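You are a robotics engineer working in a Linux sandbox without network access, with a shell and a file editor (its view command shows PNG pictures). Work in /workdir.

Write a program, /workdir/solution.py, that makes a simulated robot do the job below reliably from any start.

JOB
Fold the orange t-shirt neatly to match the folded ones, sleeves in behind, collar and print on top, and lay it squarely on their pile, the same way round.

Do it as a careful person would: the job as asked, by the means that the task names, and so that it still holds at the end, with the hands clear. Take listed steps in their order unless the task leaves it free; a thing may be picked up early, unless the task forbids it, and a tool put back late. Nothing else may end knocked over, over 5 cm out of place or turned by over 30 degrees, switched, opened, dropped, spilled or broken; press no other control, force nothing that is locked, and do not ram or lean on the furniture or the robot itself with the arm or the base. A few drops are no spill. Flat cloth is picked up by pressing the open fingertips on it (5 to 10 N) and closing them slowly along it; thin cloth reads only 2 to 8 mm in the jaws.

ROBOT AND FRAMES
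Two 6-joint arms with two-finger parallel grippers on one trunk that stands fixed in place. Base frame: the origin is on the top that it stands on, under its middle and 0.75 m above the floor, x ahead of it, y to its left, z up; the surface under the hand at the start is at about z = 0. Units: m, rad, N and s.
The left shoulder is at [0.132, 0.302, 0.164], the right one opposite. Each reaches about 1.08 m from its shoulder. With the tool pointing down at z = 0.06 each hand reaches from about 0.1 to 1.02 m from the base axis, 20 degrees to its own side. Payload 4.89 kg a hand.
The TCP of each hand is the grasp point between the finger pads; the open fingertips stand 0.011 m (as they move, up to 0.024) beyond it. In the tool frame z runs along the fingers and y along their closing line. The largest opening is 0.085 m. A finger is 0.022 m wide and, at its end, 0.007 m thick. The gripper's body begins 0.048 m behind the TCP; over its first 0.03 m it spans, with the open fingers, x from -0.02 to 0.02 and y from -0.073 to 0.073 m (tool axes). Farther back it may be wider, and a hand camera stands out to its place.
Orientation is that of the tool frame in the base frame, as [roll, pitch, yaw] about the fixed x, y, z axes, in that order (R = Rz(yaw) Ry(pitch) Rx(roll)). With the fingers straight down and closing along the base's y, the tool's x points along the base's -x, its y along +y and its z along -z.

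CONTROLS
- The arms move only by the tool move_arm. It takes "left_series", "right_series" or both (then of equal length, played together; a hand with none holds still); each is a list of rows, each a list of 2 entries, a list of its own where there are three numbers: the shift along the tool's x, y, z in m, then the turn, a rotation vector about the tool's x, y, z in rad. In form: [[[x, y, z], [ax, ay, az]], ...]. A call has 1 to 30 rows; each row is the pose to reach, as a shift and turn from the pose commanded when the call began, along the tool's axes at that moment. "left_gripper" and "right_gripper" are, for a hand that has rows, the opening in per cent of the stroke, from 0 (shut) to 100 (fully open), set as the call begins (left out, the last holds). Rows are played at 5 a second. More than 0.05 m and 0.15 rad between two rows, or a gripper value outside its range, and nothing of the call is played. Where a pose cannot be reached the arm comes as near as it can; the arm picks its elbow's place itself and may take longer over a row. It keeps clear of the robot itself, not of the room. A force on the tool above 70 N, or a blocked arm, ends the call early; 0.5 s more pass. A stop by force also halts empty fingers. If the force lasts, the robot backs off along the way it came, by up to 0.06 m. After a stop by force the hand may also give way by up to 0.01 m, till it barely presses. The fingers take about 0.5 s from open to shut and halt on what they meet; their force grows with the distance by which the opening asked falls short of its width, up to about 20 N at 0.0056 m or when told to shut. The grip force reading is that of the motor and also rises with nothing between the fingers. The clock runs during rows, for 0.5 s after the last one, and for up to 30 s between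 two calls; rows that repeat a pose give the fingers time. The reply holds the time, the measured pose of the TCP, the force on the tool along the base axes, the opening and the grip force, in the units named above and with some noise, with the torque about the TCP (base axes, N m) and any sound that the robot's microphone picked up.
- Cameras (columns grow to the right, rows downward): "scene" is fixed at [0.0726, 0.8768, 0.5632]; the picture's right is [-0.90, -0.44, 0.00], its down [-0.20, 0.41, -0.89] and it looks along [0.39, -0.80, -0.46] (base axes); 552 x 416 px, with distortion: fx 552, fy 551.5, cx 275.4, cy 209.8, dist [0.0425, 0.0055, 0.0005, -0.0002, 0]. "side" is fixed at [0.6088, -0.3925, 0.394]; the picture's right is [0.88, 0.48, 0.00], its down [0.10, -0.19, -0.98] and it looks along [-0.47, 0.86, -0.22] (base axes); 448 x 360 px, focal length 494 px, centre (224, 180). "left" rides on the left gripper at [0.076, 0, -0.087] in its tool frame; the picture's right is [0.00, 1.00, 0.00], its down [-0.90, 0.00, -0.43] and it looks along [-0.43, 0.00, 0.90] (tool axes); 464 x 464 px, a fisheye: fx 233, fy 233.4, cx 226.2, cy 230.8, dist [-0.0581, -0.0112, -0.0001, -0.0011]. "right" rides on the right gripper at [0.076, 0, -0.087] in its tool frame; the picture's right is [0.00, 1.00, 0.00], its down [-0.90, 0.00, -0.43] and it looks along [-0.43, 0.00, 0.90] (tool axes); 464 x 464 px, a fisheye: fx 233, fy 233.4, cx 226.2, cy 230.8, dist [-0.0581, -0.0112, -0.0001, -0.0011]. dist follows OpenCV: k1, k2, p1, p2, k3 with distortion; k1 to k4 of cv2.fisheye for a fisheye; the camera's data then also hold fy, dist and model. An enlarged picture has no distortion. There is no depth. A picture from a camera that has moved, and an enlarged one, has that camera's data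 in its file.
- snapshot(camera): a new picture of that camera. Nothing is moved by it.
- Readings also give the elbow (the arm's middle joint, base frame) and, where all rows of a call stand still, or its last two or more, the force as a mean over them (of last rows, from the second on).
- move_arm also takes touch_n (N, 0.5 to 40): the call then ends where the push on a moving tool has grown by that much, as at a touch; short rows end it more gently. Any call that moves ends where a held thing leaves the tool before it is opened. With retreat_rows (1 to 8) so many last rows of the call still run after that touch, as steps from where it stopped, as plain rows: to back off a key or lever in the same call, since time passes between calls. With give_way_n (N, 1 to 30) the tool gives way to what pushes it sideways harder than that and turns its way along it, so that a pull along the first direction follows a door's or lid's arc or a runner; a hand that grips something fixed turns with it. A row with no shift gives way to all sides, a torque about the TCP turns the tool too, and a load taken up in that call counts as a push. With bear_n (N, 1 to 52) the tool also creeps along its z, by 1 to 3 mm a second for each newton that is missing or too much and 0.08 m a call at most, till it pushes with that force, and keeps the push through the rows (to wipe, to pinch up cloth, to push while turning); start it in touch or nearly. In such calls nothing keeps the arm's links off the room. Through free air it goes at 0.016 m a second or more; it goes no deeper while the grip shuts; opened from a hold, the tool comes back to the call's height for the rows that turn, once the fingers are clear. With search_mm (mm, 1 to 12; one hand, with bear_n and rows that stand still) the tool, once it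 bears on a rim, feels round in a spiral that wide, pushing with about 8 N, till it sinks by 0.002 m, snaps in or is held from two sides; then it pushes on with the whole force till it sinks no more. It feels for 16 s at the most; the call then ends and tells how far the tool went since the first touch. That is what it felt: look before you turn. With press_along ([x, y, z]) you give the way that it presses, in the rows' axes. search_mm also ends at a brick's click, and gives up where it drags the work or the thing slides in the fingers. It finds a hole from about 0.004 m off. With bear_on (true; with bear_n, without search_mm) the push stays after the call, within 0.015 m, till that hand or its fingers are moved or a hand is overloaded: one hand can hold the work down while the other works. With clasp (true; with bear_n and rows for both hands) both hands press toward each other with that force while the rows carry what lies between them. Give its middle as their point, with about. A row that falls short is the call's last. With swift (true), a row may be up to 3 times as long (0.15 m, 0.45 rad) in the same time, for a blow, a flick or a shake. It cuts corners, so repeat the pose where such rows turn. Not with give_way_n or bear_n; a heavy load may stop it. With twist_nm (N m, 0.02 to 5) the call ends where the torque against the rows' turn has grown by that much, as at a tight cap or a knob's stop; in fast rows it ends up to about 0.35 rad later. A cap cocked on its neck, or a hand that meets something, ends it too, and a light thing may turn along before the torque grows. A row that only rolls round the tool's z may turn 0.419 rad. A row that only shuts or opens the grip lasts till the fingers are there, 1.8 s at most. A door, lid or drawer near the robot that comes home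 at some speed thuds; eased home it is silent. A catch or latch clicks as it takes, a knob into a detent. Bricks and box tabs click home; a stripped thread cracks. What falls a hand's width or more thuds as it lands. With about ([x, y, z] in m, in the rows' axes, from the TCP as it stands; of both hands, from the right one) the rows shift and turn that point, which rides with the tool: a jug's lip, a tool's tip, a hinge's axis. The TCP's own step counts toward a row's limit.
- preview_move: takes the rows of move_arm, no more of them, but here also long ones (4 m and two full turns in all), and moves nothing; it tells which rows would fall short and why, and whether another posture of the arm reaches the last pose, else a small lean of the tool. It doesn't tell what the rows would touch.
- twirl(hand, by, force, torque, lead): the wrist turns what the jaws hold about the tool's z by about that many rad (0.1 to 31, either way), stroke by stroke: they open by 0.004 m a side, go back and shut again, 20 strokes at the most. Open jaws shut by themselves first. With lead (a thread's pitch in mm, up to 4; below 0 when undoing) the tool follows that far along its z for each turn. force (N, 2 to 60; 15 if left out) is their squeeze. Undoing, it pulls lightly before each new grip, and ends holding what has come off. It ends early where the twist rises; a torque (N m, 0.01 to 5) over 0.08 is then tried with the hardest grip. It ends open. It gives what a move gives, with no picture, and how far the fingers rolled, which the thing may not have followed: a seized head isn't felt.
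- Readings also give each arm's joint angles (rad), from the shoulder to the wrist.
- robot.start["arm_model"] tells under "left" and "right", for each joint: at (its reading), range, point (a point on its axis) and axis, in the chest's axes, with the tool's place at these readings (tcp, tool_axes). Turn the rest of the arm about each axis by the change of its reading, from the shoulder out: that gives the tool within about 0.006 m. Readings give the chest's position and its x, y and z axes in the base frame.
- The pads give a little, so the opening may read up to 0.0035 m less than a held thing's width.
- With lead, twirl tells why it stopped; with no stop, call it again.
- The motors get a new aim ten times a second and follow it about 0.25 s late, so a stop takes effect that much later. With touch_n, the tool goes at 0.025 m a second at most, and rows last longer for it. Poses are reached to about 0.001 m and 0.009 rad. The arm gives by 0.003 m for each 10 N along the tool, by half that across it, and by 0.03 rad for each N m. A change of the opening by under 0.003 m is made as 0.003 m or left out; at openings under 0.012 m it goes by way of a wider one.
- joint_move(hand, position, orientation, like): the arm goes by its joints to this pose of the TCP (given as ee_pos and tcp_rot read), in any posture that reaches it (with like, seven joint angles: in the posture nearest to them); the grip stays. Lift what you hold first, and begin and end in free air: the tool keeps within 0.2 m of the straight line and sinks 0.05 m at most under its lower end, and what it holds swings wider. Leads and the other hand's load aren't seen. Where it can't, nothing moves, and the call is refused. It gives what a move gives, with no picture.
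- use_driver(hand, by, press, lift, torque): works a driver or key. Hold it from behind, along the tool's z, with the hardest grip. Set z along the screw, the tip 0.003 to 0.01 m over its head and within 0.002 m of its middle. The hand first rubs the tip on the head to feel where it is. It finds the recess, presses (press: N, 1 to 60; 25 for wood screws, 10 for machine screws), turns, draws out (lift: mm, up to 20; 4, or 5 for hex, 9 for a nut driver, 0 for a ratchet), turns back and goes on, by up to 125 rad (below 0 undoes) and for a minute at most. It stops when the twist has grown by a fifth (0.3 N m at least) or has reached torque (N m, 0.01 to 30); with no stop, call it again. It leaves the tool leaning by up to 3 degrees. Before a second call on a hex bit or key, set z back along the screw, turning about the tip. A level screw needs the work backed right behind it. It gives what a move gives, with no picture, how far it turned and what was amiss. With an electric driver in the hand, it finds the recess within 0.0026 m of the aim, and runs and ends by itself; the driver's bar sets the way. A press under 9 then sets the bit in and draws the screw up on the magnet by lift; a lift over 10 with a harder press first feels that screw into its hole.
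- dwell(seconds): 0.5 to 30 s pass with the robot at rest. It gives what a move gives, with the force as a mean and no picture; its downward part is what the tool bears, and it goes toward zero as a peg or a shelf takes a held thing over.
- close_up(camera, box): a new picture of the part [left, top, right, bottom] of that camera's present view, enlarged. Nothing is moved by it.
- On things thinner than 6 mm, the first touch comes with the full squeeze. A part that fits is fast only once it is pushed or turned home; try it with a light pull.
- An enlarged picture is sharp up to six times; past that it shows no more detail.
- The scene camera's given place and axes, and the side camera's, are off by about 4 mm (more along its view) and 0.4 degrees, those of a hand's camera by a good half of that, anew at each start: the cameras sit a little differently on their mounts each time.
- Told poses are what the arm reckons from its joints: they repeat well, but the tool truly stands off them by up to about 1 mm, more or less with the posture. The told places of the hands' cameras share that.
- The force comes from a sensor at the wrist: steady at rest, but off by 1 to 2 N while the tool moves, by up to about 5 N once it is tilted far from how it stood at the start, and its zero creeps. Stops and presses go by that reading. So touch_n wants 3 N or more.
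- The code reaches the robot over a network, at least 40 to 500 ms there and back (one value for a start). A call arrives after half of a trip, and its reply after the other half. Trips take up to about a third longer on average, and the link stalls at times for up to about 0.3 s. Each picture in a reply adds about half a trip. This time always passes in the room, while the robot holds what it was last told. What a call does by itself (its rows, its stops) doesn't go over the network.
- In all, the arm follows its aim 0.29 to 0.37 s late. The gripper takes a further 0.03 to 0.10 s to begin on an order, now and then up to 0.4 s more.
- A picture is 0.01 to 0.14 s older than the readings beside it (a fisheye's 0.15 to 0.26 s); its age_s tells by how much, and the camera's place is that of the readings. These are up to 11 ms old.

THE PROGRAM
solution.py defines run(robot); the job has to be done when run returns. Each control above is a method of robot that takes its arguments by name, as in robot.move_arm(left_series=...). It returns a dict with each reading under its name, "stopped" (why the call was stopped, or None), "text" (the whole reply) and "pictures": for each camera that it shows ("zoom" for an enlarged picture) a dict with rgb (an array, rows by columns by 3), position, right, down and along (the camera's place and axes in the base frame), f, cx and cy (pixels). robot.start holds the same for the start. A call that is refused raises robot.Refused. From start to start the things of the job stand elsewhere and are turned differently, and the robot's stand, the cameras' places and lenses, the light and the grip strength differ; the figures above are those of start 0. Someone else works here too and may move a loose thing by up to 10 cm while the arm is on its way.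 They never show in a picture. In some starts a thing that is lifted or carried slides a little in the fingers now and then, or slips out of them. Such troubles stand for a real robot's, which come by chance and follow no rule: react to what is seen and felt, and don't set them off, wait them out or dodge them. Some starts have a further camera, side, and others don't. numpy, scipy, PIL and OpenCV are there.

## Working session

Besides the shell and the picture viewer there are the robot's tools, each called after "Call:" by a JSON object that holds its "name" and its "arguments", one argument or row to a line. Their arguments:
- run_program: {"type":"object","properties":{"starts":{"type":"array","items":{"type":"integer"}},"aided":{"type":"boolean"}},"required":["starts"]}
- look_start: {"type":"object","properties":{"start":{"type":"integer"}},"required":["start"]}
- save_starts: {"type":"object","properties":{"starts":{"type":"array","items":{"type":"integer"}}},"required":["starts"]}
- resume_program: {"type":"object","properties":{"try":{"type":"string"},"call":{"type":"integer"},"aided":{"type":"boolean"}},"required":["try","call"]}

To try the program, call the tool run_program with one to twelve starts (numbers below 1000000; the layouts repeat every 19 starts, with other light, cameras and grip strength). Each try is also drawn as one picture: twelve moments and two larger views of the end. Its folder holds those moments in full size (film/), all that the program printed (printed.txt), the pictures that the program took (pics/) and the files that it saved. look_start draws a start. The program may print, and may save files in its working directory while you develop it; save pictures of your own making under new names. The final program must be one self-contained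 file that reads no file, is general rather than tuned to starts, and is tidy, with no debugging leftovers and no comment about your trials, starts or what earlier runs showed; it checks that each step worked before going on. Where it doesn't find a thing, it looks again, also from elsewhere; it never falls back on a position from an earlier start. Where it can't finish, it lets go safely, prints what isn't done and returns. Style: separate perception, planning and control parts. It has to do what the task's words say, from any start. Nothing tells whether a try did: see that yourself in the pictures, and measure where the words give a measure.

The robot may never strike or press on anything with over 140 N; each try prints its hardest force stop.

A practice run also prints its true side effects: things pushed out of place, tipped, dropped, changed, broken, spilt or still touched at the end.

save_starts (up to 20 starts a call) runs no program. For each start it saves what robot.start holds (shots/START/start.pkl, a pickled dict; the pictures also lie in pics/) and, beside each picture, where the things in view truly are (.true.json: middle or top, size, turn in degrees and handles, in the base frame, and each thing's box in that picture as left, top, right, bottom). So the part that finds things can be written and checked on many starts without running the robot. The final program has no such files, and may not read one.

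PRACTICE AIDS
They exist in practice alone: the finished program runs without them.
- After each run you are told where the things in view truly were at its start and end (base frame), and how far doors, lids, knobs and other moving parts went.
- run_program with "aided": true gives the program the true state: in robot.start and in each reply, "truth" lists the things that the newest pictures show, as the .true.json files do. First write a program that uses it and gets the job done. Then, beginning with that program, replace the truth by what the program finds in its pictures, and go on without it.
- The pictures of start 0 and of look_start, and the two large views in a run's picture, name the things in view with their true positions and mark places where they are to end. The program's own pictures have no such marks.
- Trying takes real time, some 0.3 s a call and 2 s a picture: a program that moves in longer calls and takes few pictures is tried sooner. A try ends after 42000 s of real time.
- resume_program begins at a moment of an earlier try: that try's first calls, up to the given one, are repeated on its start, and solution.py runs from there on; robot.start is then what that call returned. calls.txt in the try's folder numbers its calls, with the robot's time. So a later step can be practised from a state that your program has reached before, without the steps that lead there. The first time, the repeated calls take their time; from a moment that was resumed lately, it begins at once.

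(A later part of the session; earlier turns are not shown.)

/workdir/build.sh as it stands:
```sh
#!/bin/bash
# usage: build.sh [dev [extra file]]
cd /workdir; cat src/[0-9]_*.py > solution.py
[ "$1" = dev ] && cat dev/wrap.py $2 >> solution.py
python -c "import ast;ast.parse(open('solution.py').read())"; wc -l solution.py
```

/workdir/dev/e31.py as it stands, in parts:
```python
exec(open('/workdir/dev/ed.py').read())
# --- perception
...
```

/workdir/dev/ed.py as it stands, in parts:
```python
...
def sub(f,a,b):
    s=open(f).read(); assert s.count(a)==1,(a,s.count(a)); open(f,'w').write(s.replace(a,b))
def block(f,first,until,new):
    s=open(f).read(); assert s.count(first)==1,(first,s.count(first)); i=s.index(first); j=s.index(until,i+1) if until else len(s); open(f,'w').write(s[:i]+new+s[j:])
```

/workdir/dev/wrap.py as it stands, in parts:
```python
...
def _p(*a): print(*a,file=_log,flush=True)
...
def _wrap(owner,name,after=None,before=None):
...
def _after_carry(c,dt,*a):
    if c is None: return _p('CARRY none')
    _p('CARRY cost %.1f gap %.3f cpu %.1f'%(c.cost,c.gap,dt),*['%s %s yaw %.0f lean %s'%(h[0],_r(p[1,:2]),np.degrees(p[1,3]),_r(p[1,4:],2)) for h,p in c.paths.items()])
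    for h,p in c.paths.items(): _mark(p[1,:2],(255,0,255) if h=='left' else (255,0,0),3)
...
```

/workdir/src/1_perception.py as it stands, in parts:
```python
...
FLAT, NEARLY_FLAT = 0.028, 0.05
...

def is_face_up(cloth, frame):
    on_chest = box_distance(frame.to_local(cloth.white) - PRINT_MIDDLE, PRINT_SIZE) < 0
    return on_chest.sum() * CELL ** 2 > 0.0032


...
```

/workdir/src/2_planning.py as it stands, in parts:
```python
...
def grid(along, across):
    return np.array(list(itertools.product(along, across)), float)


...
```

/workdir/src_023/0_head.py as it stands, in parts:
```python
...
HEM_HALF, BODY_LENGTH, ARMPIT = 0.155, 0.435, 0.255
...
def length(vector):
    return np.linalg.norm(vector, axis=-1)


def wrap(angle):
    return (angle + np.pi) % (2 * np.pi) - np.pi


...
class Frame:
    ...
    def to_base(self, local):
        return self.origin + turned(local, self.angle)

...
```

```bash
cd /workdir; cat src/3_control.py; cat dev/wrap.py; cat dev/v3.py; cat dev/mock.py; cat dev/base.py; cat dev/ed.py
```

```text
# ======================================================================================================
# Control
# ======================================================================================================

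EMPTY, WELL_FILLED, PINCH_FORCE, TAUT_FORCE = 0.0005, 0.0013, 6.0, 3.0
LOOKING_OPENING = 0.05
SLIPPED, TOUCHED = "left the tool", "as much as was asked"


def part(paths, rows):
    return {hand: path[rows] for hand, path in paths.items()}


def raised(poses, by):
    return {hand: pose + (0, 0, by, 0, 0, 0) for hand, pose in poses.items()}


class Arms:
    """Both arms and their grippers, moved through poses in the base frame."""

    def __init__(self, robot):
        self.robot, self.reading = robot, robot.start
        self.poses = {hand: self.measured(hand) for hand in HANDS}

    def measured(self, hand):
        axes = Rotation.from_euler("xyz", self.reading[f"{hand}_tcp_rot"]).as_matrix()
        lean = np.arccos(np.clip(-axes[2, 2], -1, 1)) * unit(heading(-axes[:, 2]))
        upright = FINGERS_DOWN @ tool_axes(np.array([0, 0, 0, 0, *lean])).T @ axes
        joints = self.reading[f"{hand}_joint angles"]
        roughly = SIDE[hand] * (joints[6] - joints[0])
        return np.array([*self.reading[f"{hand}_ee_pos"], roughly + wrap(heading(-upright[:, 0]) - roughly), *lean])

    def opening(self, hand):
        return self.reading[f"{hand}_opening"]

    def push(self, hand):
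        return self.reading[f"{hand}_force"][2]

    def view(self, hand, level):
        picture = self.robot.snapshot(camera=hand)["pictures"][hand]
        return View(picture, [arm_balls(arm, self.poses[arm], self.opening(arm))[0] for arm in HANDS], level)

    def play(self, paths, opening, manner):
        """One call through as many of these rows as it takes. Returns how many were played."""
        series = {}
        for hand, rows in paths.items():
            axes = tool_axes(self.poses[hand])
            turns = Rotation.from_matrix(axes.T @ tool_axes(rows)).as_rotvec()
            series[hand] = np.stack([(rows[:, :3] - self.poses[hand][:3]) @ axes, turns], axis=1)
        jumps = np.max([length(np.diff(rows[:, 1], axis=0)) for rows in series.values()], axis=0) > 0.149
        count = min(1 + np.argmax([*jumps, True]), 30)
        call = {f"{hand}_series": rows[:count].tolist() for hand, rows in series.items()}
        if opening is not None:
            call |= {f"{hand}_gripper": 100 * opening / STROKE for hand in paths}
        self.reading = self.robot.move_arm(**call, **manner)
        measured = {hand: self.measured(hand) for hand in paths}
        if self.reading["stopped"]:
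            count = 1 + np.argmin(sum(length(paths[hand][:count] - measured[hand]) for hand in paths))
        for hand, rows in paths.items():
            pose, error = rows[count - 1].copy(), measured[hand] - rows[count - 1]
            if self.reading["stopped"] or "bear_n" in manner or length(error[:3]) > 0.004:
                pose[:3] = measured[hand][:3]
            if length(error[3:]) > 0.02:
                pose[3:] = measured[hand][3:]
            self.poses[hand] = pose
        if self.reading["stopped"] and not any(reason in self.reading["stopped"] for reason in (SLIPPED, TOUCHED)):
            raise Trouble("a hand was stopped on its way")
        return count

    def follow(self, paths, opening=None, **manner):
        """Moves the hands through their knots. Returns None, or what is left of the paths after a stop."""
        hands, knots = list(paths), np.stack([np.atleast_2d(path) for path in paths.values()], axis=1)
        while len(knots):
            knots = subdivide([[self.poses[hand] for hand in hands], *knots])[1:]
            count = self.play(dict(zip(hands, knots.swapaxes(0, 1))), opening, manner)
            if self.reading["stopped"]:
                return dict(zip(hands, knots[min(count, len(knots) - 1):].swapaxes(0, 1)))
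            knots, opening = knots[count:], None
        return None

    def hold(self, hands, opening=None, **manner):
        self.follow({hand: self.poses[hand] for hand in hands}, opening, **manner)

    def travel(self, goal, table, opening):
        """Takes the empty hands to these poses and lets them come to rest."""
        for _ in range(2):
            paths = plan_transit(self.poses, goal, table)
            self.follow({hand: np.vstack([path[1:], path[-1]]) for hand, path in paths.items()}, opening)
            if all(length(self.poses[hand][:3] - pose[:3]) < 0.02 for hand, pose in goal.items()):
                return
            self.follow(plan_retreat(self.poses, table))
        raise Trouble("a hand could not get to its place")

    def pinch(self, poses, opening, force):
        """Presses the open fingertips on flat cloth and closes them along it."""
        unloaded = {hand: self.push(hand) for hand in poses}
        heights = {hand: fingertip_reach(opening, length(pose[4:])) + 0.002 for hand, pose in poses.items()}
        self.follow({hand: [(*pose[:2], heights[hand] + above, *pose[3:]) for above in (0.012, 0.0)]
                     for hand, pose in poses.items()}, opening)
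        light = [hand for hand in poses if self.push(hand) - unloaded[hand] < force / 2]
        if light:
            self.hold(light, bear_n=force)
        self.follow(raised({hand: self.poses[hand] for hand in poses}, 0.002), 0.0)

    def holding(self, hands):
        return [hand for hand in hands if EMPTY < self.opening(hand) < 0.03]

    def grasp(self, poses, opening):
        """Takes the cloth at these poses, a heap as it stands and flat cloth by pinching."""
        empty = poses
        for attempt, enough in enumerate((WELL_FILLED, WELL_FILLED, EMPTY)):
            if attempt:
                self.follow(raised(empty, 0.02), opening)
            if min(pose[2] for pose in poses.values()) > 2 * PINCH_HEIGHT and attempt < 2:
                self.follow(raised(empty, -0.035 * attempt))
                self.hold(empty, 0.0)
            else:
                self.pinch(empty, min(opening, 0.05), PINCH_FORCE + 2 * attempt)
            empty = {hand: pose for hand, pose in poses.items() if self.opening(hand) < enough}
            if not empty:
                return
        self.hold(poses, opening)
        self.follow(raised(poses, 0.09))
        raise Missed("the fingers came up empty")

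    def convey(self, paths, all_hands=False):
        """Carries the cloth along these paths for as long as one hand has it, or all hands where that is asked.
        Returns whether every hand has kept it."""
        rest, kept = self.follow(paths), True
        while rest is not None:
            if all_hands or not self.holding(paths):
                return False
            rest, kept = self.follow(rest), False
        return kept and len(self.holding(paths)) == len(paths)

    def stretch(self, paths, table):
        """Lifts the cloth and draws the hands apart till it is taut. Returns the rest of the paths for that width."""
        apart = length((paths["left"] - paths["right"])[:, :2])
        top, widest = np.argmax(paths["left"][:, 2]), np.argmax(apart > apart.max() - 1e-6)
        if self.convey(part(paths, slice(top + 1))) and widest > top:
            self.follow(part(paths, slice(top + 1, widest + 1)), touch_n=TAUT_FORCE)
        taut = length((self.poses["left"] - self.poses["right"])[:2])
        return narrowed(part(paths, slice(max(top, widest), None)), max(taut - 0.02, 0.16), table)

    def carry(self, carry, move, table):
        """Takes the cloth, carries it and lets it go. Returns whether it stayed in the fingers."""
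        self.grasp(part(carry.paths, 1), move.opening)
        paths = part(carry.paths, slice(2, None))
        if move.stretch:
            paths = self.stretch(paths, table)
        kept = self.convey(part(paths, slice(-2)), move.undo_on_slip)
        if move.undo_on_slip and not kept and self.holding(paths):
            hand, path = next(iter(carry.paths.items()))
            reached = np.argmin(length(path[1:-2, :3] - self.poses[hand][:3])) + 1
            paths = {hand: with_leaving(np.vstack([self.poses[hand], path[max(reached - 1, 1):0:-1] + (0, 0, 0.004, 0, 0, 0)]))
                     for hand, path in carry.paths.items()}
            self.convey(part(paths, slice(-2)))
        if self.holding(paths):
            self.release(part(paths, slice(-2, None)), move.release)
        else:
            self.release({hand: lifted(self.poses[hand], TRAVEL_HEIGHT) for hand in paths}, move.release)
        return kept

    def release(self, way_out, opening):
        self.hold(way_out, opening)
        self.follow(way_out)

    def let_go(self):
        """Lowers whatever the hands hold onto the table, opens them and lifts them clear."""
        holding = self.holding(HANDS)
        if holding:
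            with contextlib.suppress(Trouble):
                self.follow({hand: self.poses[hand] * (1, 1, 0, 1, 1, 1) + (0, 0, 0.07, 0, 0, 0) for hand in holding})
        with contextlib.suppress(Trouble):
            self.release({hand: lifted(pose, TRAVEL_HEIGHT) for hand, pose in self.poses.items()}, LOOKING_OPENING)


# ======================================================================================================
# The job
# ======================================================================================================

LOOKOUTS = {"left": [(0.36, 0.36, 0.42, 0, 0, 0)], "right": [(0.3, 0.04, 0.42, 0, 0, 0)]}
LOOKOUT_BEHIND = {"right": [(0.22, -0.12, 0.45, 0, 0.09, 0), (0.1, -0.16, 0.46, 0, 0.26, 0)]}


class Job:
    """The steps of the job. Each looks first, and the next look checks what it did."""

    def __init__(self, robot):
        self.arms = Arms(robot)
        self.table = self.room = self.lane = self.shirt = None
        self.trust_next_look = False

    def look(self, places, level, tried=()):
        hand, poses = plan_view(places, self.arms.poses, self.table, tried)
        self.arms.travel(poses, self.table, LOOKING_OPENING)
        return self.arms.view(hand, level), poses[hand]

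    def find(self, places, level, without=None):
        """The cloth nearest to these places. Where it is missing or partly hidden, it looks from elsewhere."""
        found, tried = [], []
        for _ in range(3):
            view, pose = self.look(places, level, tried)
            middle, tried = places.mean(0), tried + [pose]
            cloths = [cloth for cloth in find_cloths(view, self.table, without) if length(cloth.centre - middle) < 0.35]
            if not cloths:
                places = middle + 1.4 * (places - middle)
                continue
            found.append(min(cloths, key=lambda cloth: length(cloth.centre - middle)))
            if found[-1].unseen < 0.02:
                break
            places = found[-1].surroundings(0.05)
        if not found:
            raise Trouble("the cloth is nowhere to be seen")
        return min(found, key=lambda cloth: cloth.unseen)

    def find_shirt(self, places, level=FLAT_LEVEL):
        self.shirt = self.find(places, level, self.room.pile)
        return self.shirt

    def find_pile(self):
        """Measures the pile anew, in case it has been shifted."""
        pile = self.room.pile
        for margin in (0.03, 0.1):
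            seen = fit_packet(self.find(pile.corners(margin), PILE_LEVEL), pile.frame.angle)
            if seen is not None and length(seen.frame.origin - pile.frame.origin) < 0.15:
                self.room.pile = seen
                return

    def overview(self):
        views = []
        for lookouts in (LOOKOUTS, LOOKOUT_BEHIND):
            self.arms.follow({hand: knots + knots[-1:] for hand, knots in lookouts.items()}, STROKE)
            views += [self.arms.view(hand, 0.0) for hand in lookouts]
        return views

    def survey(self):
        """Finds the table, the pile, the shirt and what else lies about, and picks the lane."""
        views = self.overview()
        self.table = find_table(views)
        glimpses = sorted((cloth for view in views for cloth in find_cloths(view, self.table)), key=lambda cloth: cloth.unseen)
        elsewhere = [place for place in 0.4 * unit(np.arange(8) * np.pi / 4) if self.table.inside(place) > 0]
        spots = [cloth.surroundings(0.02) for cloth in glimpses] + [around(place, 0.2) for place in elsewhere]
        pile, known = None, []
        for spot in spots:
            if (pile is None or self.shirt is None) and all(length(spot.mean(0) - cloth.centre) > 0.12 for cloth in known):
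                with contextlib.suppress(Trouble):
                    known.append(self.find(spot, PILE_LEVEL))
                    packet = fit_packet(known[-1])
                    pile, self.shirt = pile or packet, self.shirt or (None if packet else known[-1])
        if pile is None or self.shirt is None:
            raise Trouble("the pile was not found" if pile is None else "the shirt was not found")
        self.room = Room(self.table, pile, distance_from(find_clutter(views, self.table, glimpses)))
        self.lane = plan_lane(self.room)

    def perform(self, *moves):
        """Makes the first of these moves for which there is room, unless the shirt turns out to have been shifted.
        Returns whether the cloth stayed in the fingers, and where they let go."""
        move, carry = plan_carry(moves, self.arms.poses, self.table)
        self.arms.travel(part(carry.paths, 0) | carry.standby, self.table, move.opening)
        hand, path = next(iter(carry.paths.items()))
        if not self.trust_next_look and has_moved(self.shirt, self.arms.view(hand, self.shirt.level), self.table, path[1, :2]):
            self.trust_next_look = True
            raise Missed("the shirt was shifted")
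        self.trust_next_look = False
        kept = self.arms.carry(carry, move, self.table)
        return kept, np.mean([self.arms.poses[hand][:2] for hand in carry.paths], axis=0)

    def spread(self):
        """Works the shirt till it lies flat and face down in the lane. Returns its frame."""
        whole_lane = self.lane.to_base(grid((-0.02, 0.15, 0.32), (-0.23, 0.23)).tolist() + [(0.46, -0.15), (0.46, 0.15)])
        ends = grid((0.0, BODY_LENGTH), (0.0,))
        for _ in range(8):
            frame, misfit = find_lie(self.shirt, self.lane)
            in_lane = length(frame.to_base(ends) - self.lane.to_base(ends)).max() < 0.08
            if misfit < FLAT and in_lane and not is_face_up(self.shirt, frame):
                return frame
            try:
                kept, place = self.perform(*plan_spreading(self.shirt, frame if misfit < NEARLY_FLAT else None, self.lane))
                self.find_shirt(whole_lane if kept else around(place, 0.22))
            except Missed:
                self.find_shirt(self.shirt.surroundings(0.08), self.shirt.level)
        raise Trouble("the shirt could not be spread flat")

    def fold_sides(self, frame, folded):
        """Folds both sides and their sleeves onto the back, and whatever sticks out after that. Returns the
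< truncated lines 287-357 >
...       job.survey()
        job.stack(job.spread_and_fold())
        job.check_stack()
    except (Trouble, robot.Refused) as trouble:
        job.arms.let_go()
        print(f"Not done: {trouble}.")


# ---- development wrapper ----
import os as _os, sys as _sys, time as _time, pickle as _pickle, traceback as _tb, functools as _ft
_log=None; _n=[0]; _truth=[None]; _marks=[]; _imgs=[]; _job=[None]; _t=[0.0]
def _p(*a): print(*a,file=_log,flush=True)
def _r(x,n=3): return np.round(np.asarray(x,float),n).tolist()
class _Proxy:
    def __init__(s,r): s._r=r; s.start=r.start; s.Refused=r.Refused
    def __getattr__(s,name):
        f=getattr(s._r,name)
        def g(**k):
            t=_time.time(); _n[0]+=1
            try: r=f(**k)
            except Exception as e: _p('#%d REFUSED'%_n[0],name,e); raise
            if r.get('truth') is not None: _truth[0]=r['truth']
            if 't' in r: _t[0]=r['t']
            if name=='move_arm':
                hs=[h for h in HANDS if h+'_series' in k]
                extra=[l[:260] for l in r['text'].split('\n') if not l.startswith(('t:','left_','right_','chest')) and 'joints allow' not in l and not l.startswith(('stops so far','hardest press')) and l!=r['stopped']]
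                _p('  #%d t=%.1f (%.0fs) n=%d'%(_n[0],r['t'],_time.time()-t,len(k[hs[0]+'_series'])),*['%s=%s'%(a,v if isinstance(v,bool) else round(v,1)) for a,v in k.items() if 'series' not in a and a!='right_gripper' or a=='right_gripper' and len(hs)==1],
                   *['%s %s o=%.4f F=%s'%(h[0],_r(r[h+'_ee_pos']),r[h+'_opening'],r[h+'_force']) for h in hs],'STOP '+r['stopped'][:110] if r['stopped'] else '',*['NOTE '+e for e in extra if e.strip()])
            return r
        return g
def _tr():
    for t in _truth[0] or []:
        if t['name']=='orange t-shirt': _p('TRUTH c',t['centre'],'own',t.get('own_corners'),'neck',t.get('neck'),'open',t.get('lies_open'),'top',t.get('top_z'))
        elif 'folded' in t['name']: _p('PILE',{k:v for k,v in t.items() if k in('centre','top_z','turn','neck','corners')})
def _px(p): return tuple(int(round(v)) for v in (np.asarray(p)-MAP_CORNER)/CELL)
def _save():
    if not _imgs: return
    im,c,label,k=_imgs[-1]; im=im.transpose(1,0,2)[::-1,::-1]; x,y=_px(c); R,C=MAP_CELLS-1-x,MAP_CELLS-1-y; r=160
    im=np.pad(im,((r,r),(r,r),(0,0)))[R:R+2*r,C:C+2*r].copy(); cv2.putText(im,'%s #%d'%(label,k),(3,14),0,0.5,(0,255,255),1)
    cv2.imwrite('v%02d.png'%len(_imgs),im)
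def _mark(P,col,rad=1):
    if _imgs:
        for p in np.atleast_2d(P): cv2.circle(_imgs[-1][0],_px(p),rad,col,-1)
        _save()
def _wrap(owner,name,after=None,before=None):
    f=getattr(owner,name) if not isinstance(owner,dict) else owner[name]
    @_ft.wraps(f)
    def g(*a,**k):
        if before: before(*a,**k)
        t=_time.process_time()
        try: r=f(*a,**k)
        except Trouble as e: _p('TROUBLE in',name,':',e); raise
        if after: after(r,_time.process_time()-t,*a,**k)
        return r
    if isinstance(owner,dict): owner[name]=g
    else: setattr(owner,name,g)
_G=globals(); _views={}
def _after_cloths(r,dt,view,*a,**k):
    for c in r: _views[id(c)]=view
    while len(_views)>5: _views.pop(next(iter(_views)))
def _after_find(c,dt,*a,**k):
    v=_views[id(c)]; im=v.rgb[:,:,::-1].astype(np.uint8).copy(); im[~v.seen]=im[~v.seen]//2+np.uint8([60,0,0])
    for p in c.outline[::3]: im[_px(p)[::-1]]=(0,255,0)
    _imgs.append((im,c.centre,_os.getcwd().split('start')[-1],_n[0])); _save()
    _p('FOUND v%02d #%d c=%s area=%.3f span=%.3f unseen=%.2f white=%d'%(len(_imgs),_n[0],_r(c.centre),c.area,c.span,c.unseen,len(c.white))); _tr()
    j=_job[0]
    if j.room is not None: _pickle.dump((j.table.edges,j.room.pile.frame.origin,j.room.pile.frame.angle,j.room.pile.size,np.minimum(j.room.clutter,9).astype(np.float16),j.lane.origin,j.lane.angle),open('room.pkl','wb'))
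def _after_fit(r,dt,cloth,guess=None,folded=()):
    _p('FIT',folded,_r(r[0].origin),round(np.degrees(r[0].angle),1),'misfit %.3f'%r[1])
    if r[1]<0.05: _mark(r[0].to_base(shirt_outline(folded)),(255,255,0),0)
def _after_packet(r,dt,*a,**k):
    _p('PACKET',r and (_r(r.frame.origin),round(float(np.degrees(r.frame.angle)),1),_r(r.size)))
    if r: _mark(r.corners(),(255,255,0),2)
def _after_carry(c,dt,*a):
    if c is None: return _p('CARRY none')
    _p('CARRY cost %.1f gap %.3f cpu %.1f'%(c.cost,c.gap,dt),*['%s %s yaw %.0f lean %s'%(h[0],_r(p[1,:2]),np.degrees(p[1,3]),_r(p[1,4:],2)) for h,p in c.paths.items()])
    for h,p in c.paths.items(): _mark(p[1,:2],(255,0,255) if h=='left' else (255,0,0),3)
_wrap(_G,'find_cloths',_after_cloths); _wrap(Job,'find',_after_find); _wrap(_G,'fit_shirt',_after_fit); _wrap(_G,'fit_packet',_after_packet); _wrap(_G,'plan_carry',_after_carry)
_wrap(_G,'find_table',lambda r,dt,*a:_p('TABLE',['%.0f:%.3f%s'%(np.degrees(heading(n)),d,'w'*w) for n,d,w in r.edges]))
_wrap(_G,'plan_lane',lambda r,dt,*a:_p('LANE',_r(r.origin),round(np.degrees(r.angle))))
_wrap(_G,'plan_view',lambda r,dt,*a:_p('  view',r[0],_r(r[1][r[0]],2),'cpu %.1f'%dt))
_wrap(_G,'plan_transit',lambda r,dt,*a:dt>0.3 and _p('  transit cpu %.1f'%dt))
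_wrap(_G,'has_moved',lambda r,dt,*a:r and _p('MOVED?'))
for _name in [k for k in list(_G) if k.startswith('plan_') and k not in('plan_carry','plan_view','plan_transit','plan_lane','plan_standby','plan_draw_out','plan_corner_lift','plan_hem_lift','plan_spreading')]:
    _wrap(_G,_name,before=(lambda nm:lambda *a,**k:_job[0].lane and _p('STEP',nm,'after #%d t=%.0f'%(_n[0],_t[0])))(_name))
for _name in('grasp','travel','convey'): _wrap(Arms,_name)
_init=Job.__init__
def _newinit(s,r): _init(s,r); _job[0]=s
Job.__init__=_newinit
def _restore(job,path):
    e,o,a,sz,cl,lo,la=_pickle.load(open(path,'rb')); job.table=Table(e); job.room=Room(job.table,Packet(Frame(o,a),sz),cl.astype(np.float32)); job.lane=Frame(lo,la)
_run=run
def run(robot):
    global _log
    _log=open('log.txt','w'); t=_time.time(); _p(_time.ctime())
    try: (_G.get('_resume') or _run)(_Proxy(robot))
    except Exception: _p(_tb.format_exc()); print('CRASH')
    print('%.0f s real, t=%.0f'%(_time.time()-t,_t[0]))
_wrap(_G,'plan_spreading',lambda r,dt,*a:_p('STEP',('plan_draw_out','?','?','plan_corner_lift','plan_hem_lift')[len(r)-1],'after #%d t=%.0f'%(_n[0],_t[0])))
_S=int(_os.getcwd().split('start')[-1]); _K=(_S//19)%2
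HALF_RISE=(0.08,0.12)[_K]
_step=[None]
_ph=plan_half_fold
def plan_half_fold(shoulders, frame):
    if _job[0].lane: _p('HALF rise',HALF_RISE,_r(shoulders)); _step[0]='half'
    return _ph(shoulders,frame)
_k=[0]
def _shots(arms,hands,name):
    _k[0]+=1
    for cam in hands:
        r=arms.robot.snapshot(camera=cam); cv2.imwrite('x%02d_%s_%s.png'%(_k[0],name,cam),r['pictures'][cam]['rgb'][:,:,::-1])
    _p('AT',name); _tr()
_rel0=Arms.release
def _release(self,way_out,opening):
    if _step[0] is None: return _rel0(self,way_out,opening)
    step,_step[0]=_step[0],None
    _shots(self,way_out,step+'_before'); _rel0(self,way_out,opening)
Arms.release=_release
_pt=plan_tow
def plan_tow(*a):
    _step[0]='tow'; return _pt(*a)
import sys,os,pickle,numpy as np,cv2,time
from scipy.spatial.transform import Rotation as Rot
i=int(sys.argv[1]); SLIP=[int(x) for x in sys.argv[2:]]
os.makedirs('/tmp/mock_start%d'%i,exist_ok=True); os.chdir('/tmp/mock_start%d'%i)
S={}; exec(open('/workdir/solution.py').read(),S)
start=pickle.load(open('/workdir/shots/%d/start.pkl'%i,'rb')); edges,po,pa,ps,cl,hc=pickle.load(open('/workdir/dev/rooms.pkl','rb'))[i]
MAP,Frame=S['MAP'],S['Frame']; T=S['Table'](edges)
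class Mock:
    class Refused(Exception): pass
    def __init__(s):
        s.start=start; s.t=0; s.stage=0; s.o={h:0.085 for h in('left','right')}; s.shut=0; s.nc=0
        s.p={h:np.array(start[h+'_ee_pos']) for h in s.o}; s.R={h:Rot.from_euler('xyz',start[h+'_tcp_rot']).as_matrix() for h in s.o}; s.yaw={h:0. for h in s.o}
    def reply(s,stopped=None):
        r={'t':s.t,'text':'','stopped':stopped}
        for h in s.o:
            r|={h+'_ee_pos':s.p[h].tolist(),h+'_tcp_rot':Rot.from_matrix(s.R[h]).as_euler('xyz').tolist(),h+'_opening':s.o[h],h+'_force':[0,0,0],h+'_joint angles':[0]*6+[S['SIDE'][h]*s.yaw[h]]}
        return r
    def move_arm(s,**k):
        stop=None; hs=[h for h in s.o if h+'_series' in k]; n=len(k[hs[0]+'_series']); assert 1<=n<=30
        if s.shut and n>6:
            s.nc+=1
            if s.nc in SLIP: n=n//2; stop='the held thing left the tool'
        if 'touch_n' in k: n=max(1,n-1); stop='the force on the tool changed by as much as was asked'
        for h in hs:
            rows=np.array(k[h+'_series']); a=np.concatenate([np.zeros((1,2,3)),rows]); assert np.isfinite(a).all()
            assert np.linalg.norm(np.diff(a[:,0],axis=0),axis=1).max()<=(0.15 if k.get('swift') else 0.05); Rs=Rot.from_rotvec(a[:,1]); assert (Rs[:-1].inv()*Rs[1:]).magnitude().max()<=0.15
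            for j in range(1,n+1):
                y=np.arctan2(*-(s.R[h]@Rs[j].as_matrix())[1::-1,0]); s.yaw[h]+=S['wrap'](y-s.yaw[h])
            s.p[h]=s.p[h]+s.R[h]@rows[n-1,0]; s.R[h]=s.R[h]@Rs[n].as_matrix()
            if h+'_gripper' in k:
                g=k[h+'_gripper']; assert 0<=g<=100; s.o[h]=max(0.003,g*0.00085)
                if g==0: s.shut=1
                elif s.shut==1: s.shut=0; s.stage+=1; s.rel=(s.p[h].copy(),s.yaw[h])
                elif s.shut==2: s.shut=0
        if stop and 'left the' in stop: s.o[hs[0]]=0; s.shut=2 if s.stage==5 else 1
        s.t+=0.2*n+0.7; return s.reply(stop)
    def texture(s):
        im=np.zeros((700,700,3),np.uint8)+np.uint8([90,48,25]); im[T.inside(MAP,0.13)>0]=(200,195,195); im[T.inside(MAP)>0]=(128,132,125)
        def poly(F,P,c=(200,85,55)): cv2.fillPoly(im,[np.round((F.to_base(np.array(P,float))-S['MAP_CORNER'])/0.002).astype(np.int32)],c)
        def box(F,a,b,w,c=(200,85,55)): poly(F,[(a,w),(b,w),(b,-w),(a,-w)],c)
        def packet(F): box(F,-0.11,0.11,0.09); box(F,-0.08,0.02,0.03,(240,240,240))
        packet(Frame(po,pa)); L=S['_job'][0].lane; k=s.stage
        up=[(0,0.155),(0.255,0.16),(0.27,0.17),(0.3,0.21),(0.36,0.2),(0.403,0.125),(0.435,0.055)]; fo=[(0,0.088),(0.418,0.088),(0.435,0.055)]
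        def mir(P): return [(a,-b) for a,b in P[::-1]]
        if k==0: F=Frame(hc,1.7); poly(F,0.082*S['unit'](np.arange(20)*np.pi/10)); box(F,0,0.125,0.03)
        if k==1: poly(L,[(0.12,0.11),(0.3,0.08),(0.42,0),(0.3,-0.08),(0.12,-0.11)])
        if k==2: poly(L,[(0.08,0.155),(0.33,0.16),(0.37,0.19),(0.37,-0.19),(0.33,-0.16),(0.08,-0.155)])
        if k==3: poly(L,up+mir(up))
        if k==4: poly(L,fo+mir(up))
        if k==5: poly(L,fo+mir(fo))
        if k==6: packet(Frame(L.to_base((0.105,0)),L.angle+np.pi))
        if k>=7 and s.rel[0][2]<0.07:
            a=s.rel[1]+np.pi/2; a+=np.pi*(np.cos(a-pa)<0); packet(Frame(s.rel[0][:2]+0.1*S['unit'](a),a))
        return im
    def snapshot(s,camera):
        h=camera if camera in s.o else 'left'; c0=start['pictures'][h]; R0=Rot.from_euler('xyz',start[h+'_tcp_rot']).as_matrix(); M=s.R[h]@R0.T; c=dict(c0)
        c['position']=s.p[h]+M@(np.array(c0['position'])-start[h+'_ee_pos'])
        for k in('right','down','along'): c[k]=M@c0[k]
        u,v=np.meshgrid(np.arange(464),np.arange(464)); x,y=(u-c['cx'])/c['f'],(v-c['cy'])/c['fy']; r=np.hypot(x,y)+1e-9
        A=np.linspace(0,1.25,200); a=np.interp(r,A*np.polyval([*c['dist'][::-1],1],A**2),A)
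        d=np.dstack([np.sin(a)*x/r,np.sin(a)*y/r,np.cos(a)])@np.array([c['right'],c['down'],c['along']])
        P=c['position'][:2]+d[...,:2]*((0.01-c['position'][2])/np.minimum(d[...,2],-0.01))[...,None]; q=((P-S['MAP_CORNER'])/0.002).astype(np.float32)
        c['rgb']=cv2.remap(s.texture(),q[...,0],q[...,1],1,borderMode=cv2.BORDER_REPLICATE)
        return s.reply()|{'pictures':{camera:c}}
S['run'](Mock())
import sys,pickle,re,time,glob,os
sys.path.insert(0,'/workdir/tools')
for _f in sorted(glob.glob('/workdir/src/[0-3]_*.py')): exec(open(_f).read())
from montage import montage
np.set_printoptions(precision=3,suppress=True,linewidth=170)
def load(d):
    e,o,a,sz,cl,lo,la=pickle.load(open('/workdir/runs/%s/room.pkl'%d,'rb')); return Room(Table(e),Packet(Frame(o,a),sz),cl.astype(np.float32)),Frame(lo,la)
RUN={}
for _d in sorted(glob.glob('/workdir/runs/0*_start*/room.pkl')):
    _d=_d.split('/')[-2]
    if _d[:3]>='018': RUN[int(_d.split('start')[1])%19]=_d
def room_of(i):
    e,o,a,sz,cl,hc=pickle.load(open('/workdir/dev/rooms.pkl','rb'))[i]; return Room(Table(e),Packet(Frame(o,a),sz),distance_from(cl))
poses={'left':np.array([0.36,0.36,0.42,0,0,0]),'right':np.array([0.3,0.04,0.42,0,0,0])}
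def why(c,table,lim=0.018):
    B={h:arm_balls(h,p) for h,p in c.paths.items()}; out=[]
    for h,(b,sl) in B.items():
        arm=b[:,ARM_BALLS]; R=BALL_RADII[ARM_BALLS]
        for n,g in (('post',post_gap(arm)-BERTH_RADII[ARM_BALLS]),('win',table.window_gap(arm)-R),('slack',sl[:,None]),('own',ball_gap(b[:,WRIST_BALLS],BERTH_RADII[WRIST_BALLS]+0.007,b[:,NEAR_BALLS],BERTH_RADII[NEAR_BALLS])[:,None])):
            k,j=np.unravel_index(g.argmin(),g.shape)
            if g.min()<lim: out.append('%s %s %.3f k%d/%d b%d'%(h[0],n,g.min(),k,len(g),j+7))
    if len(B)==2:
        d=length(B['left'][0][:,:,None]-B['right'][0][:,None])-BERTH_RADII[:,None]-BERTH_RADII
        if d.min()<lim: out.append('apart %.3f k%d b%d b%d'%(d.min(),*np.unravel_index(d.argmin(),d.shape)))
    return out
def packets(d):
    return [(lambda v:Packet(Frame(np.array(v[0]),np.radians(v[1])),np.array(v[2])))(eval(l[7:])) for l in open('/workdir/runs/%s/log.txt'%d) if l.startswith('PACKET (')]
def truths(d):
    return [dict(c=np.array(eval(m[1])),own=np.array(eval(m[2])),neck=np.array(eval(m[3])),top=float(m[5])) for m in re.finditer(r'TRUTH c (\[.*?\]) own (\[\[.*?\]\]) neck (\[.*?\]) open (\S+) top (\S+)',open('/workdir/runs/%s/log.txt'%d).read())]
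import json, top as _top
def picture(png):
    j=json.load(open(png[:-4]+'.json')); j['rgb']=cv2.imread(png)[:,:,::-1]; return j
FAR=[np.full((len(BALL_RADII),3),9.0)]*2
def view_of(png,level):
    j=picture(png); v=View(j,FAR,level)
    R=np.array([j['right'],j['down'],j['along']]).T@np.array([(0,1,0),(-0.903,0,-0.43),(-0.43,0,0.903)]); tcp=np.array(j['position'])-R@CAMERA_PLACE
    g=np.zeros((len(BALL_RADII),3))+9; g[-len(GRIPPER):]=tcp+(GRIPPER[:,:3]+0.05*np.outer(GRIPPER[:,3],(0,1,0)))@R.T
    return View(j,[g,FAR[0]],level)
def cloth_of(d,f,level,without=True):
    room,lane=load(d); v=view_of(f['png'],level); cs=find_cloths(v,room.table,room.pile if without else None)
    return (min(cs,key=lambda c:length(c.centre-f['c'])) if cs else None),v,room,lane
H,V,P,C='/workdir/src/0_head.py','/workdir/src/1_perception.py','/workdir/src/2_planning.py','/workdir/src/3_control.py'
def sub(f,a,b):
    s=open(f).read(); assert s.count(a)==1,(a,s.count(a)); open(f,'w').write(s.replace(a,b))
def block(f,first,until,new):
    s=open(f).read(); assert s.count(first)==1,(first,s.count(first)); i=s.index(first); j=s.index(until,i+1) if until else len(s); open(f,'w').write(s[:i]+new+s[j:])
```

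```bash
cd /workdir; sed -n 280,362p src/3_control.py; cat tools/score.py; cat tools/pick.py; cat dev/t32.py
```

```text
                self.find_shirt(whole_lane if kept else around(place, 0.22))
            except Missed:
                self.find_shirt(self.shirt.surroundings(0.08), self.shirt.level)
        raise Trouble("the shirt could not be spread flat")

    def fold_sides(self, frame, folded):
        """Folds both sides and their sleeves onto the back, and whatever sticks out after that. Returns the
        shirt's frame."""
        misfit = 0.0
        for side in (1, -1, 1):
            for _ in range(3):
                edges = (overhangs if side in folded else side_edges)(self.shirt, frame, side)
                if not edges:
                    break
                with contextlib.suppress(Missed):
                    self.perform(plan_side_fold(edges, frame, side, self.table))
                    folded = {*folded, side}
                seen, misfit = fit_shirt(self.find_shirt(self.shirt.surroundings(0.02)), frame, folded)
                frame = seen if misfit < 0.03 else frame
        if misfit > 0.03 or len(folded) < 2:
            raise Trouble("the sides could not be folded in")
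        return frame

    def fold(self, frame):
        """Folds the sides in and then the upper half over the lower one. Returns the packet."""
        folded = set()
        for _ in range(3):
            frame, folded = self.fold_sides(frame, folded), {1, -1}
            places = self.shirt.surroundings(0.03)
            with contextlib.suppress(Missed):
                if self.perform(plan_half_fold(shoulder_edges(self.shirt, frame), frame))[0]:
                    places = frame.to_base(grid((-0.04, 0.26), (-0.12, 0.12)))
            packet = fit_packet(self.find_shirt(places, PACKET_LEVEL), frame.angle + np.pi)
            if packet is not None:
                return packet
            frame, misfit = fit_shirt(self.shirt, frame, folded)
            if misfit > 0.04:
                break
        raise Trouble("the shirt could not be folded in half")

    def spread_and_fold(self):
        """Begins anew from the spreading where a fold has gone wrong."""
        for _ in range(2):
            with contextlib.suppress(Trouble):
                return self.fold(self.spread())
            self.arms.let_go()
            self.find_shirt(self.shirt.surroundings(0.05))
        return self.fold(self.spread())

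    def stack(self, packet):
        """Draws the packet onto the pile, in as many stages as it takes."""
        self.find_pile()
        for _ in range(5):
            move, places, angle = plan_tow(packet, self.room), packet.corners(0.08), packet.frame.angle
            with contextlib.suppress(Missed):
                kept, place = self.perform(move)
                course = move.options[0][0]
                reached = course[np.argmin(length(course[:, :2] - place))]
                if kept and length(course[-1, :2] - place) < 0.06:
                    return
                angle = reached[3] + QUARTER
                places = around(reached[:2] + PACKET_SIZE[0] / 2 * unit(angle), 0.16)
            packet = fit_packet(self.find_shirt(places, PACKET_LEVEL), angle)
            if packet is None:
                raise Trouble("the folded shirt came apart on its way to the pile")
        raise Trouble("the folded shirt could not be brought onto the pile")

    def check_stack(self):
        pile = self.room.pile
        top = fit_packet(self.find(pile.corners(0.04), STACKED_LEVEL), pile.frame.angle)
        if top is None or box_distance(pile.frame.to_local(top.corners()), pile.size).max() > 0.03:
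            raise Trouble("the shirt does not lie squarely on the pile")


def run(robot):
    job = Job(robot)
    try:
        job.survey()
        job.stack(job.spread_and_fold())
        job.check_stack()
    except (Trouble, robot.Refused) as trouble:
        job.arms.let_go()
        print(f"Not done: {trouble}.")
# score.py run dirs...: pose of the finished shirt against the pile, from the print and the outline
exec(open('/workdir/dev/base.py').read())
def white_map(f,frame,z,half=0.14,n=140):
    im=_top.top(f['png'],frame.origin,half,z,n,frame.angle).astype(np.float32); r=(im[...,2]-im[...,1])/(im[...,2]+im[...,1]+10)
    r=r-np.percentile(r[35:115,45:95],4); r/=np.percentile(r[35:115,45:95],85); return np.clip(1-r,0,1).astype(np.float32)
def register(T,I):
    best=(-1,)
    for a in np.arange(-24,24.1,1.0):
        M=cv2.getRotationMatrix2D((69.5,69.5),a,1); R=cv2.warpAffine(I,M,(140,140),borderMode=cv2.BORDER_REPLICATE)
        s=cv2.matchTemplate(R,T[42:108,44:96],cv2.TM_CCOEFF_NORMED); _,v,_,(x,y)=cv2.minMaxLoc(s)
        if v>best[0]: best=(v,a,x-44,y-42)
    v,a,dx,dy=best; ang=-np.radians(a); return v,ang,turned((-dy*0.002,-dx*0.002),ang)
def stages(d):
    p='/workdir/runs/'+d; L=[l for l in open(p+'/log.txt').read().split('\n') if not l.startswith('  ')]; F={f['v']:f for f in _top.founds(p)}; out=[]; step=None; v=None
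    for l in L:
        if l.startswith('STEP') and 'retreat' not in l: step=l.split()[1]
        m=re.match(r'FOUND v(\d+)',l)
        if m: v=int(m[1])
        if l.startswith('PACKET') and step in('plan_half_fold','plan_tow'):
            k=eval(l[7:]); out.append((step,F[v],k and Packet(Frame(np.array(k[0]),np.radians(k[1])),np.array(k[2]))))
    return out
def score(d):
    S=stages(d); room,lane=load(d); H=[s for s in S if s[0]=='plan_half_fold' and s[2]]; W=[s for s in S if s[0]=='plan_tow']
    if len(H)<2 or not W: return None
    (_,f0,pk),(_,fp,pile)=H[-2:]; src=W[-2] if len(W)>1 and W[-2][2] else H[-2]
    T=white_map(src[1],src[2].frame,0.028); v,a,s=register(T,white_map(W[-1][1],pile.frame,0.068))
    _,ap,sp=register(white_map(fp,pile.frame,0.042),white_map(f0,pk.frame,0.028))
    top=Packet(Frame(s,a),src[2].size); err=np.abs(top.corners()-Packet(Frame(np.zeros(2),0),pile.size).corners()).max()
    c=cloth_of(d,W[-1][1],0.045,False)[0]; out=box_distance(pile.frame.to_local(c.outline),pile.size).max()
    return dict(legs=len(W),size=pk.size,print=sp[1],match=v,shift=s,angle=np.degrees(a),corner=err,out=out,src=src[2],pile=pile,room=room)
if __name__=='__main__':
    for d in sys.argv[1:]:
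        d=d.rstrip('/').split('/')[-1]; r=score(d)
        if r: print('%s L%-2d legs %d size %s print %+.3f | match %.2f shift %s angle %+3.0f corner %.3f out %.3f | turn %+.0f'%(d[:3]+' '+d[9:].rjust(4),int(d[9:])%19,r['legs'],r['size'],r['print'],r['match'],r['shift'],r['angle'],r['corner'],r['out'],np.degrees(wrap(r['pile'].frame.angle-r['src'].frame.angle))))
        else: print(d,'-')
# pick.py px dirs... : last flat, last narrow, packet and final picture of each run -> viz/a.png
import sys,re,cv2,numpy as np
sys.path.insert(0,'/workdir/tools')
from top import top,founds,montage
w=int(sys.argv[1]); ims=[]
for d in sys.argv[2:]:
    L=open(d+'/log.txt').read().split('\n'); F={f['v']:f for f in founds(d)}; last=None; prev=None; pick={}
    for l in L:
        m=re.match(r'FOUND v(\d+)',l)
        if m:
            v=int(m[1])
            if last=='plan_hem_lift' : pick[0]=v
            if last=='plan_side_fold': pick[1]=v
            if last=='plan_half_fold': pick[2]=v
            if last=='plan_tow': pick[3]=v
            last=None
        if l.startswith('STEP'): last=l.split()[1]
    for k in range(4):
        f=F.get(pick.get(k))
        if f is None: ims.append(np.zeros((w,w,3),np.uint8)); continue
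        im=top(f['png'],f['c'],max(0.16,f['span']/2+0.01),f['z'],w,f['ang'])
        cv2.putText(im,'%s v%d #%d'%(d.split('start')[-1],f['v'],f['call']),(3,14),0,0.5,(0,255,255),1); ims.append(im)
cv2.imwrite('/workdir/viz/a.png',montage(ims,4,w))
exec(open('/workdir/dev/base.py').read())
N=[]
for p in sorted(glob.glob('/workdir/runs/02[023]_start*')):
    d=p.split('/')[-1]; L=[l for l in open(p+'/log.txt').read().split('\n') if not l.startswith(('  ','PILE'))]
    F={f['v']:f for f in _top.founds(p)}
    steps=[i for i,l in enumerate(L) if l.startswith('STEP plan_side_fold')][:2]
    if len(steps)<2: continue
    fr=[]
    for i in steps:
        fit=[re.match(r'FIT .*?(\[.*?\]) (\S+)',l) for l in L[:i] if l.startswith('FIT')][-1]; fr.append(Frame(np.array(eval(fit[1])),np.radians(float(fit[2]))))
    v=int(re.match(r'FOUND v(\d+)',[l for l in L[:steps[1]] if l.startswith('FOUND')][-1])[1]); nk=np.array(eval(re.search(r'neck (\[.*?\])',[l for l in L[:steps[1]] if l.startswith('TRUTH')][-1])[1]))[:2]
    c=cloth_of(d,F[v],FLAT_LEVEL)[0]; f,m=fit_shirt(c,fr[0],{1})
    N.append([g.to_local(nk)[1] for g in (*fr,f)]+[fr[0].to_local(f.origin)[1],np.degrees(wrap(f.angle-fr[0].angle)),m]); print(d[9:],np.array(N[-1]))
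N=np.array(N); print(N.mean(0),N.std(0))
```

```bash
cd /workdir; export OMP_NUM_THREADS=1 OPENBLAS_NUM_THREADS=1
cat > dev/e33.py <<'EOF'
exec(open('/workdir/dev/ed.py').read())
sub(V,'''def is_face_up(cloth, frame):''','''def lie_apart(frame, other):
    """How far hem or collar of a spread shirt would have to go from one frame to the other."""
    ends = ((0.0, 0.0), (BODY_LENGTH, 0.0))
    return length(frame.to_base(ends) - other.to_base(ends)).max()


def is_face_up(cloth, frame):''')
sub(C,'''        ends = grid((0.0, BODY_LENGTH), (0.0,))
''','')
sub(C,'''            in_lane = length(frame.to_base(ends) - self.lane.to_base(ends)).max() < 0.08
            if misfit < FLAT and in_lane and not is_face_up(self.shirt, frame):''','''            if misfit < FLAT and lie_apart(frame, self.lane) < 0.08 and not is_face_up(self.shirt, frame):''')
sub(C,'''        """Folds both sides and their sleeves onto the back, and whatever sticks out after that. Returns the
        shirt's frame."""''','''        """Folds both sides and their sleeves onto the back, and whatever sticks out after that. Both folds go by
        the same middle line unless the shirt has shifted between them. Returns the shirt's frame."""''')
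sub(C,'''                frame = seen if misfit < 0.03 else frame
''','''                if misfit < 0.03 and (len(folded) != 1 or lie_apart(seen, frame) > 0.025):
                    frame = seen
''')
W='/workdir/dev/wrap.py'
sub(W,'''def _after_carry(c,dt,*a):
    if c is None: return _p('CARRY none')
''','''def _after_carry(r,dt,*a):
    move,c=r; _p('STEP',getattr(move,'name','?'),'after #%d t=%.0f'%(_n[0],_t[0]))
''')
block(W,"for _name in [k for k in list(_G) if k.startswith('plan_')","for _name in('grasp'","""for _name in ('plan_draw_out','plan_corner_lift','plan_hem_lift','plan_side_fold','plan_half_fold','plan_tow'):
    _wrap(_G,_name,after=(lambda nm:lambda r,*a,**k:setattr(r,'name',nm))(_name))
_wrap(_G,'plan_retreat',lambda *a:_p('RETREAT'))
""")
block(W,"_wrap(_G,'plan_spreading'",None,"")
EOF
python dev/e33.py && ./build.sh dev && for i in 0 3; do python dev/mock.py $i; grep -v '^  ' /tmp/mock_start$i/log.txt | cut -c1-200; done
```

```text
1459 solution.py
33 s real, t=134
Mon Dec 28 17:51:43 2026
TABLE ['90:0.501', '180:0.125', '-0:0.689w']
FOUND v01 #7 c=[0.285, 0.356] area=0.022 span=0.200 unseen=0.00 white=0
PACKET None
FOUND v02 #9 c=[0.108, -0.222] area=0.036 span=0.267 unseen=0.00 white=1441
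PACKET ([0.108, -0.222], -20.4, [0.208, 0.171])
LANE [0.523, 0.215] -127
FIT () [0.37, 0.386] -168.5 misfit 0.274
FIT () [0.197, 0.362] 6.9 misfit 0.271
STEP plan_draw_out after #9 t=8
CARRY cost 0.1 gap 0.067 cpu 0.1 r [0.286, 0.345] yaw 138 lean [0.0, 0.0]
FOUND v03 #19 c=[0.381, 0.028] area=0.046 span=0.342 unseen=0.00 white=0
FIT () [0.454, 0.126] -126.5 misfit 0.148
FIT () [0.431, -0.058] 134.0 misfit 0.244
STEP plan_corner_lift after #19 t=27
CARRY cost 0.6 gap 0.028 cpu 0.6 r [0.52, 0.053] yaw -36 lean [0.0, 0.0] l [0.364, 0.168] yaw -36 lean [0.0, 0.0]
FOUND v04 #31 c=[0.385, 0.033] area=0.096 span=0.454 unseen=0.00 white=0
FIT () [0.476, 0.155] -126.8 misfit 0.129
FIT () [0.523, -0.059] 147.3 misfit 0.095
STEP plan_hem_lift after #31 t=47
CARRY cost 0.1 gap 0.089 cpu 0.6 r [0.579, 0.065] yaw 53 lean [0.0, 0.0] l [0.36, 0.228] yaw -127 lean [0.0, 0.0]
FOUND v05 #42 c=[0.391, 0.041] area=0.146 span=0.514 unseen=0.00 white=0
FIT () [0.523, 0.217] -127.0 misfit 0.006
FIT () [0.523, 0.217] -127.0 misfit 0.006
STEP plan_side_fold after #42 t=68
CARRY cost 0.0 gap 0.088 cpu 0.3 l [0.632, 0.121] yaw -127 lean [0.0, 0.0] r [0.497, -0.153] yaw 53 lean [0.0, 0.0]
FOUND v06 #52 c=[0.361, 0.065] area=0.113 span=0.490 unseen=0.00 white=0
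FIT {1} [0.521, 0.219] -127.0 misfit 0.004
STEP plan_side_fold after #52 t=82
CARRY cost 0.0 gap 0.034 cpu 0.3 l [0.4, 0.294] yaw -127 lean [0.0, 0.0] r [0.177, 0.093] yaw 53 lean [0.0, 0.0]
FOUND v07 #62 c=[0.394, 0.042] area=0.080 span=0.465 unseen=0.00 white=0
FIT {1, -1} [0.524, 0.216] -127.0 misfit 0.004
STEP plan_half_fold after #62 t=96
CARRY cost 0.3 gap 0.026 cpu 0.8 r [0.332, -0.164] yaw 143 lean [-0.07, -0.1] l [0.212, -0.074] yaw -37 lean [-0.07, -0.1]
FOUND v08 #72 c=[0.46, 0.132] area=0.040 span=0.281 unseen=0.00 white=1565
PACKET ([0.46, 0.132], 53.1, [0.22, 0.18])
FOUND v09 #74 c=[0.108, -0.223] area=0.036 span=0.266 unseen=0.00 white=1435
PACKET ([0.108, -0.223], -20.4, [0.208, 0.17])
STEP plan_tow after #74 t=115
CARRY cost 0.0 gap 0.032 cpu 0.2 l [0.399, 0.051] yaw -37 lean [0.0, 0.0]
FOUND v10 #85 c=[0.107, -0.223] area=0.033 span=0.252 unseen=0.00 white=1297
PACKET ([0.107, -0.223], -20.4, [0.197, 0.162])
Not done: there is no free way for the arms.
39 s real, t=139
Mon Dec 28 17:52:17 2026
TABLE ['-45:0.437w', '45:0.553', '135:0.381']
FOUND v01 #7 c=[0.359, 0.211] area=0.022 span=0.198 unseen=0.00 white=0
PACKET None
FOUND v02 #9 c=[-0.226, -0.029] area=0.036 span=0.266 unseen=0.00 white=1407
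PACKET ([-0.226, -0.029], -48.0, [0.209, 0.17])
LANE [0.524, 0.191] -135
FIT () [0.425, 0.282] -139.1 misfit 0.254
FIT () [0.271, 0.216] 6.9 misfit 0.270
STEP plan_draw_out after #9 t=9
CARRY cost 0.0 gap 0.094 cpu 0.1 r [0.36, 0.2] yaw -40 lean [0.0, 0.0]
FOUND v03 #19 c=[0.357, 0.024] area=0.046 span=0.341 unseen=0.00 white=0
FIT () [0.444, 0.113] -134.8 misfit 0.146
FIT () [0.266, 0.064] -35.8 misfit 0.245
STEP plan_corner_lift after #19 t=29
CARRY cost 3.4 gap 0.021 cpu 1.8 r [0.496, 0.028] yaw -46 lean [-0.07, 0.07] l [0.363, 0.164] yaw -46 lean [0.0, 0.0]
FOUND v04 #31 c=[0.362, 0.03] area=0.096 span=0.452 unseen=0.00 white=0
FIT () [0.47, 0.137] -135.3 misfit 0.129
FIT () [0.251, 0.154] -49.7 misfit 0.094
STEP plan_hem_lift after #31 t=52
CARRY cost 2.4 gap 0.016 cpu 0.6 r [0.554, 0.025] yaw 45 lean [-0.14, -0.14] l [0.363, 0.225] yaw 45 lean [0.0, 0.0]
FOUND v05 #42 c=[0.37, 0.037] area=0.147 span=0.515 unseen=0.00 white=0
FIT () [0.525, 0.192] -134.9 misfit 0.006
FIT () [0.525, 0.192] -134.9 misfit 0.006
STEP plan_side_fold after #42 t=73
CARRY cost 1.9 gap 0.021 cpu 0.6 l [0.62, 0.083] yaw 45 lean [0.0, 0.0] r [0.436, -0.155] yaw 22 lean [-0.28, -0.11]
FOUND v06 #52 c=[0.342, 0.065] area=0.113 span=0.490 unseen=0.00 white=0
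FIT {1} [0.523, 0.193] -135.6 misfit 0.004
STEP plan_side_fold after #52 t=86
CARRY cost 0.4 gap 0.023 cpu 0.5 l [0.413, 0.286] yaw 45 lean [0.0, 0.0] r [0.166, 0.118] yaw 45 lean [0.0, 0.0]
FOUND v07 #62 c=[0.371, 0.038] area=0.079 span=0.466 unseen=0.00 white=0
FIT {1, -1} [0.526, 0.192] -135.2 misfit 0.005
STEP plan_half_fold after #62 t=99
CARRY cost 0.8 gap 0.025 cpu 0.7 r [0.28, -0.157] yaw 135 lean [-0.09, -0.08] l [0.178, -0.051] yaw -45 lean [-0.01, -0.16]
FOUND v08 #72 c=[0.449, 0.117] area=0.040 span=0.280 unseen=0.00 white=1525
PACKET ([0.449, 0.117], 45.0, [0.219, 0.18])
FOUND v09 #74 c=[-0.224, -0.028] area=0.036 span=0.266 unseen=0.00 white=1420
PACKET ([-0.224, -0.028], -48.0, [0.208, 0.17])
STEP plan_tow after #74 t=121
CARRY cost 3.7 gap 0.027 cpu 0.3 l [0.378, 0.045] yaw -45 lean [0.0, 0.0]
FOUND v10 #84 c=[-0.027, -0.245] area=0.040 span=0.282 unseen=0.00 white=1581
PACKET ([-0.027, -0.245], -0.9, [0.22, 0.18])
STEP plan_tow after #84 t=138
CARRY cost 2.3 gap 0.020 cpu 0.1 r [-0.129, -0.241] yaw 89 lean [0.0, 0.1]
TROUBLE in plan_transit : there is no free way for the arms
TROUBLE in travel : there is no free way for the arms
```

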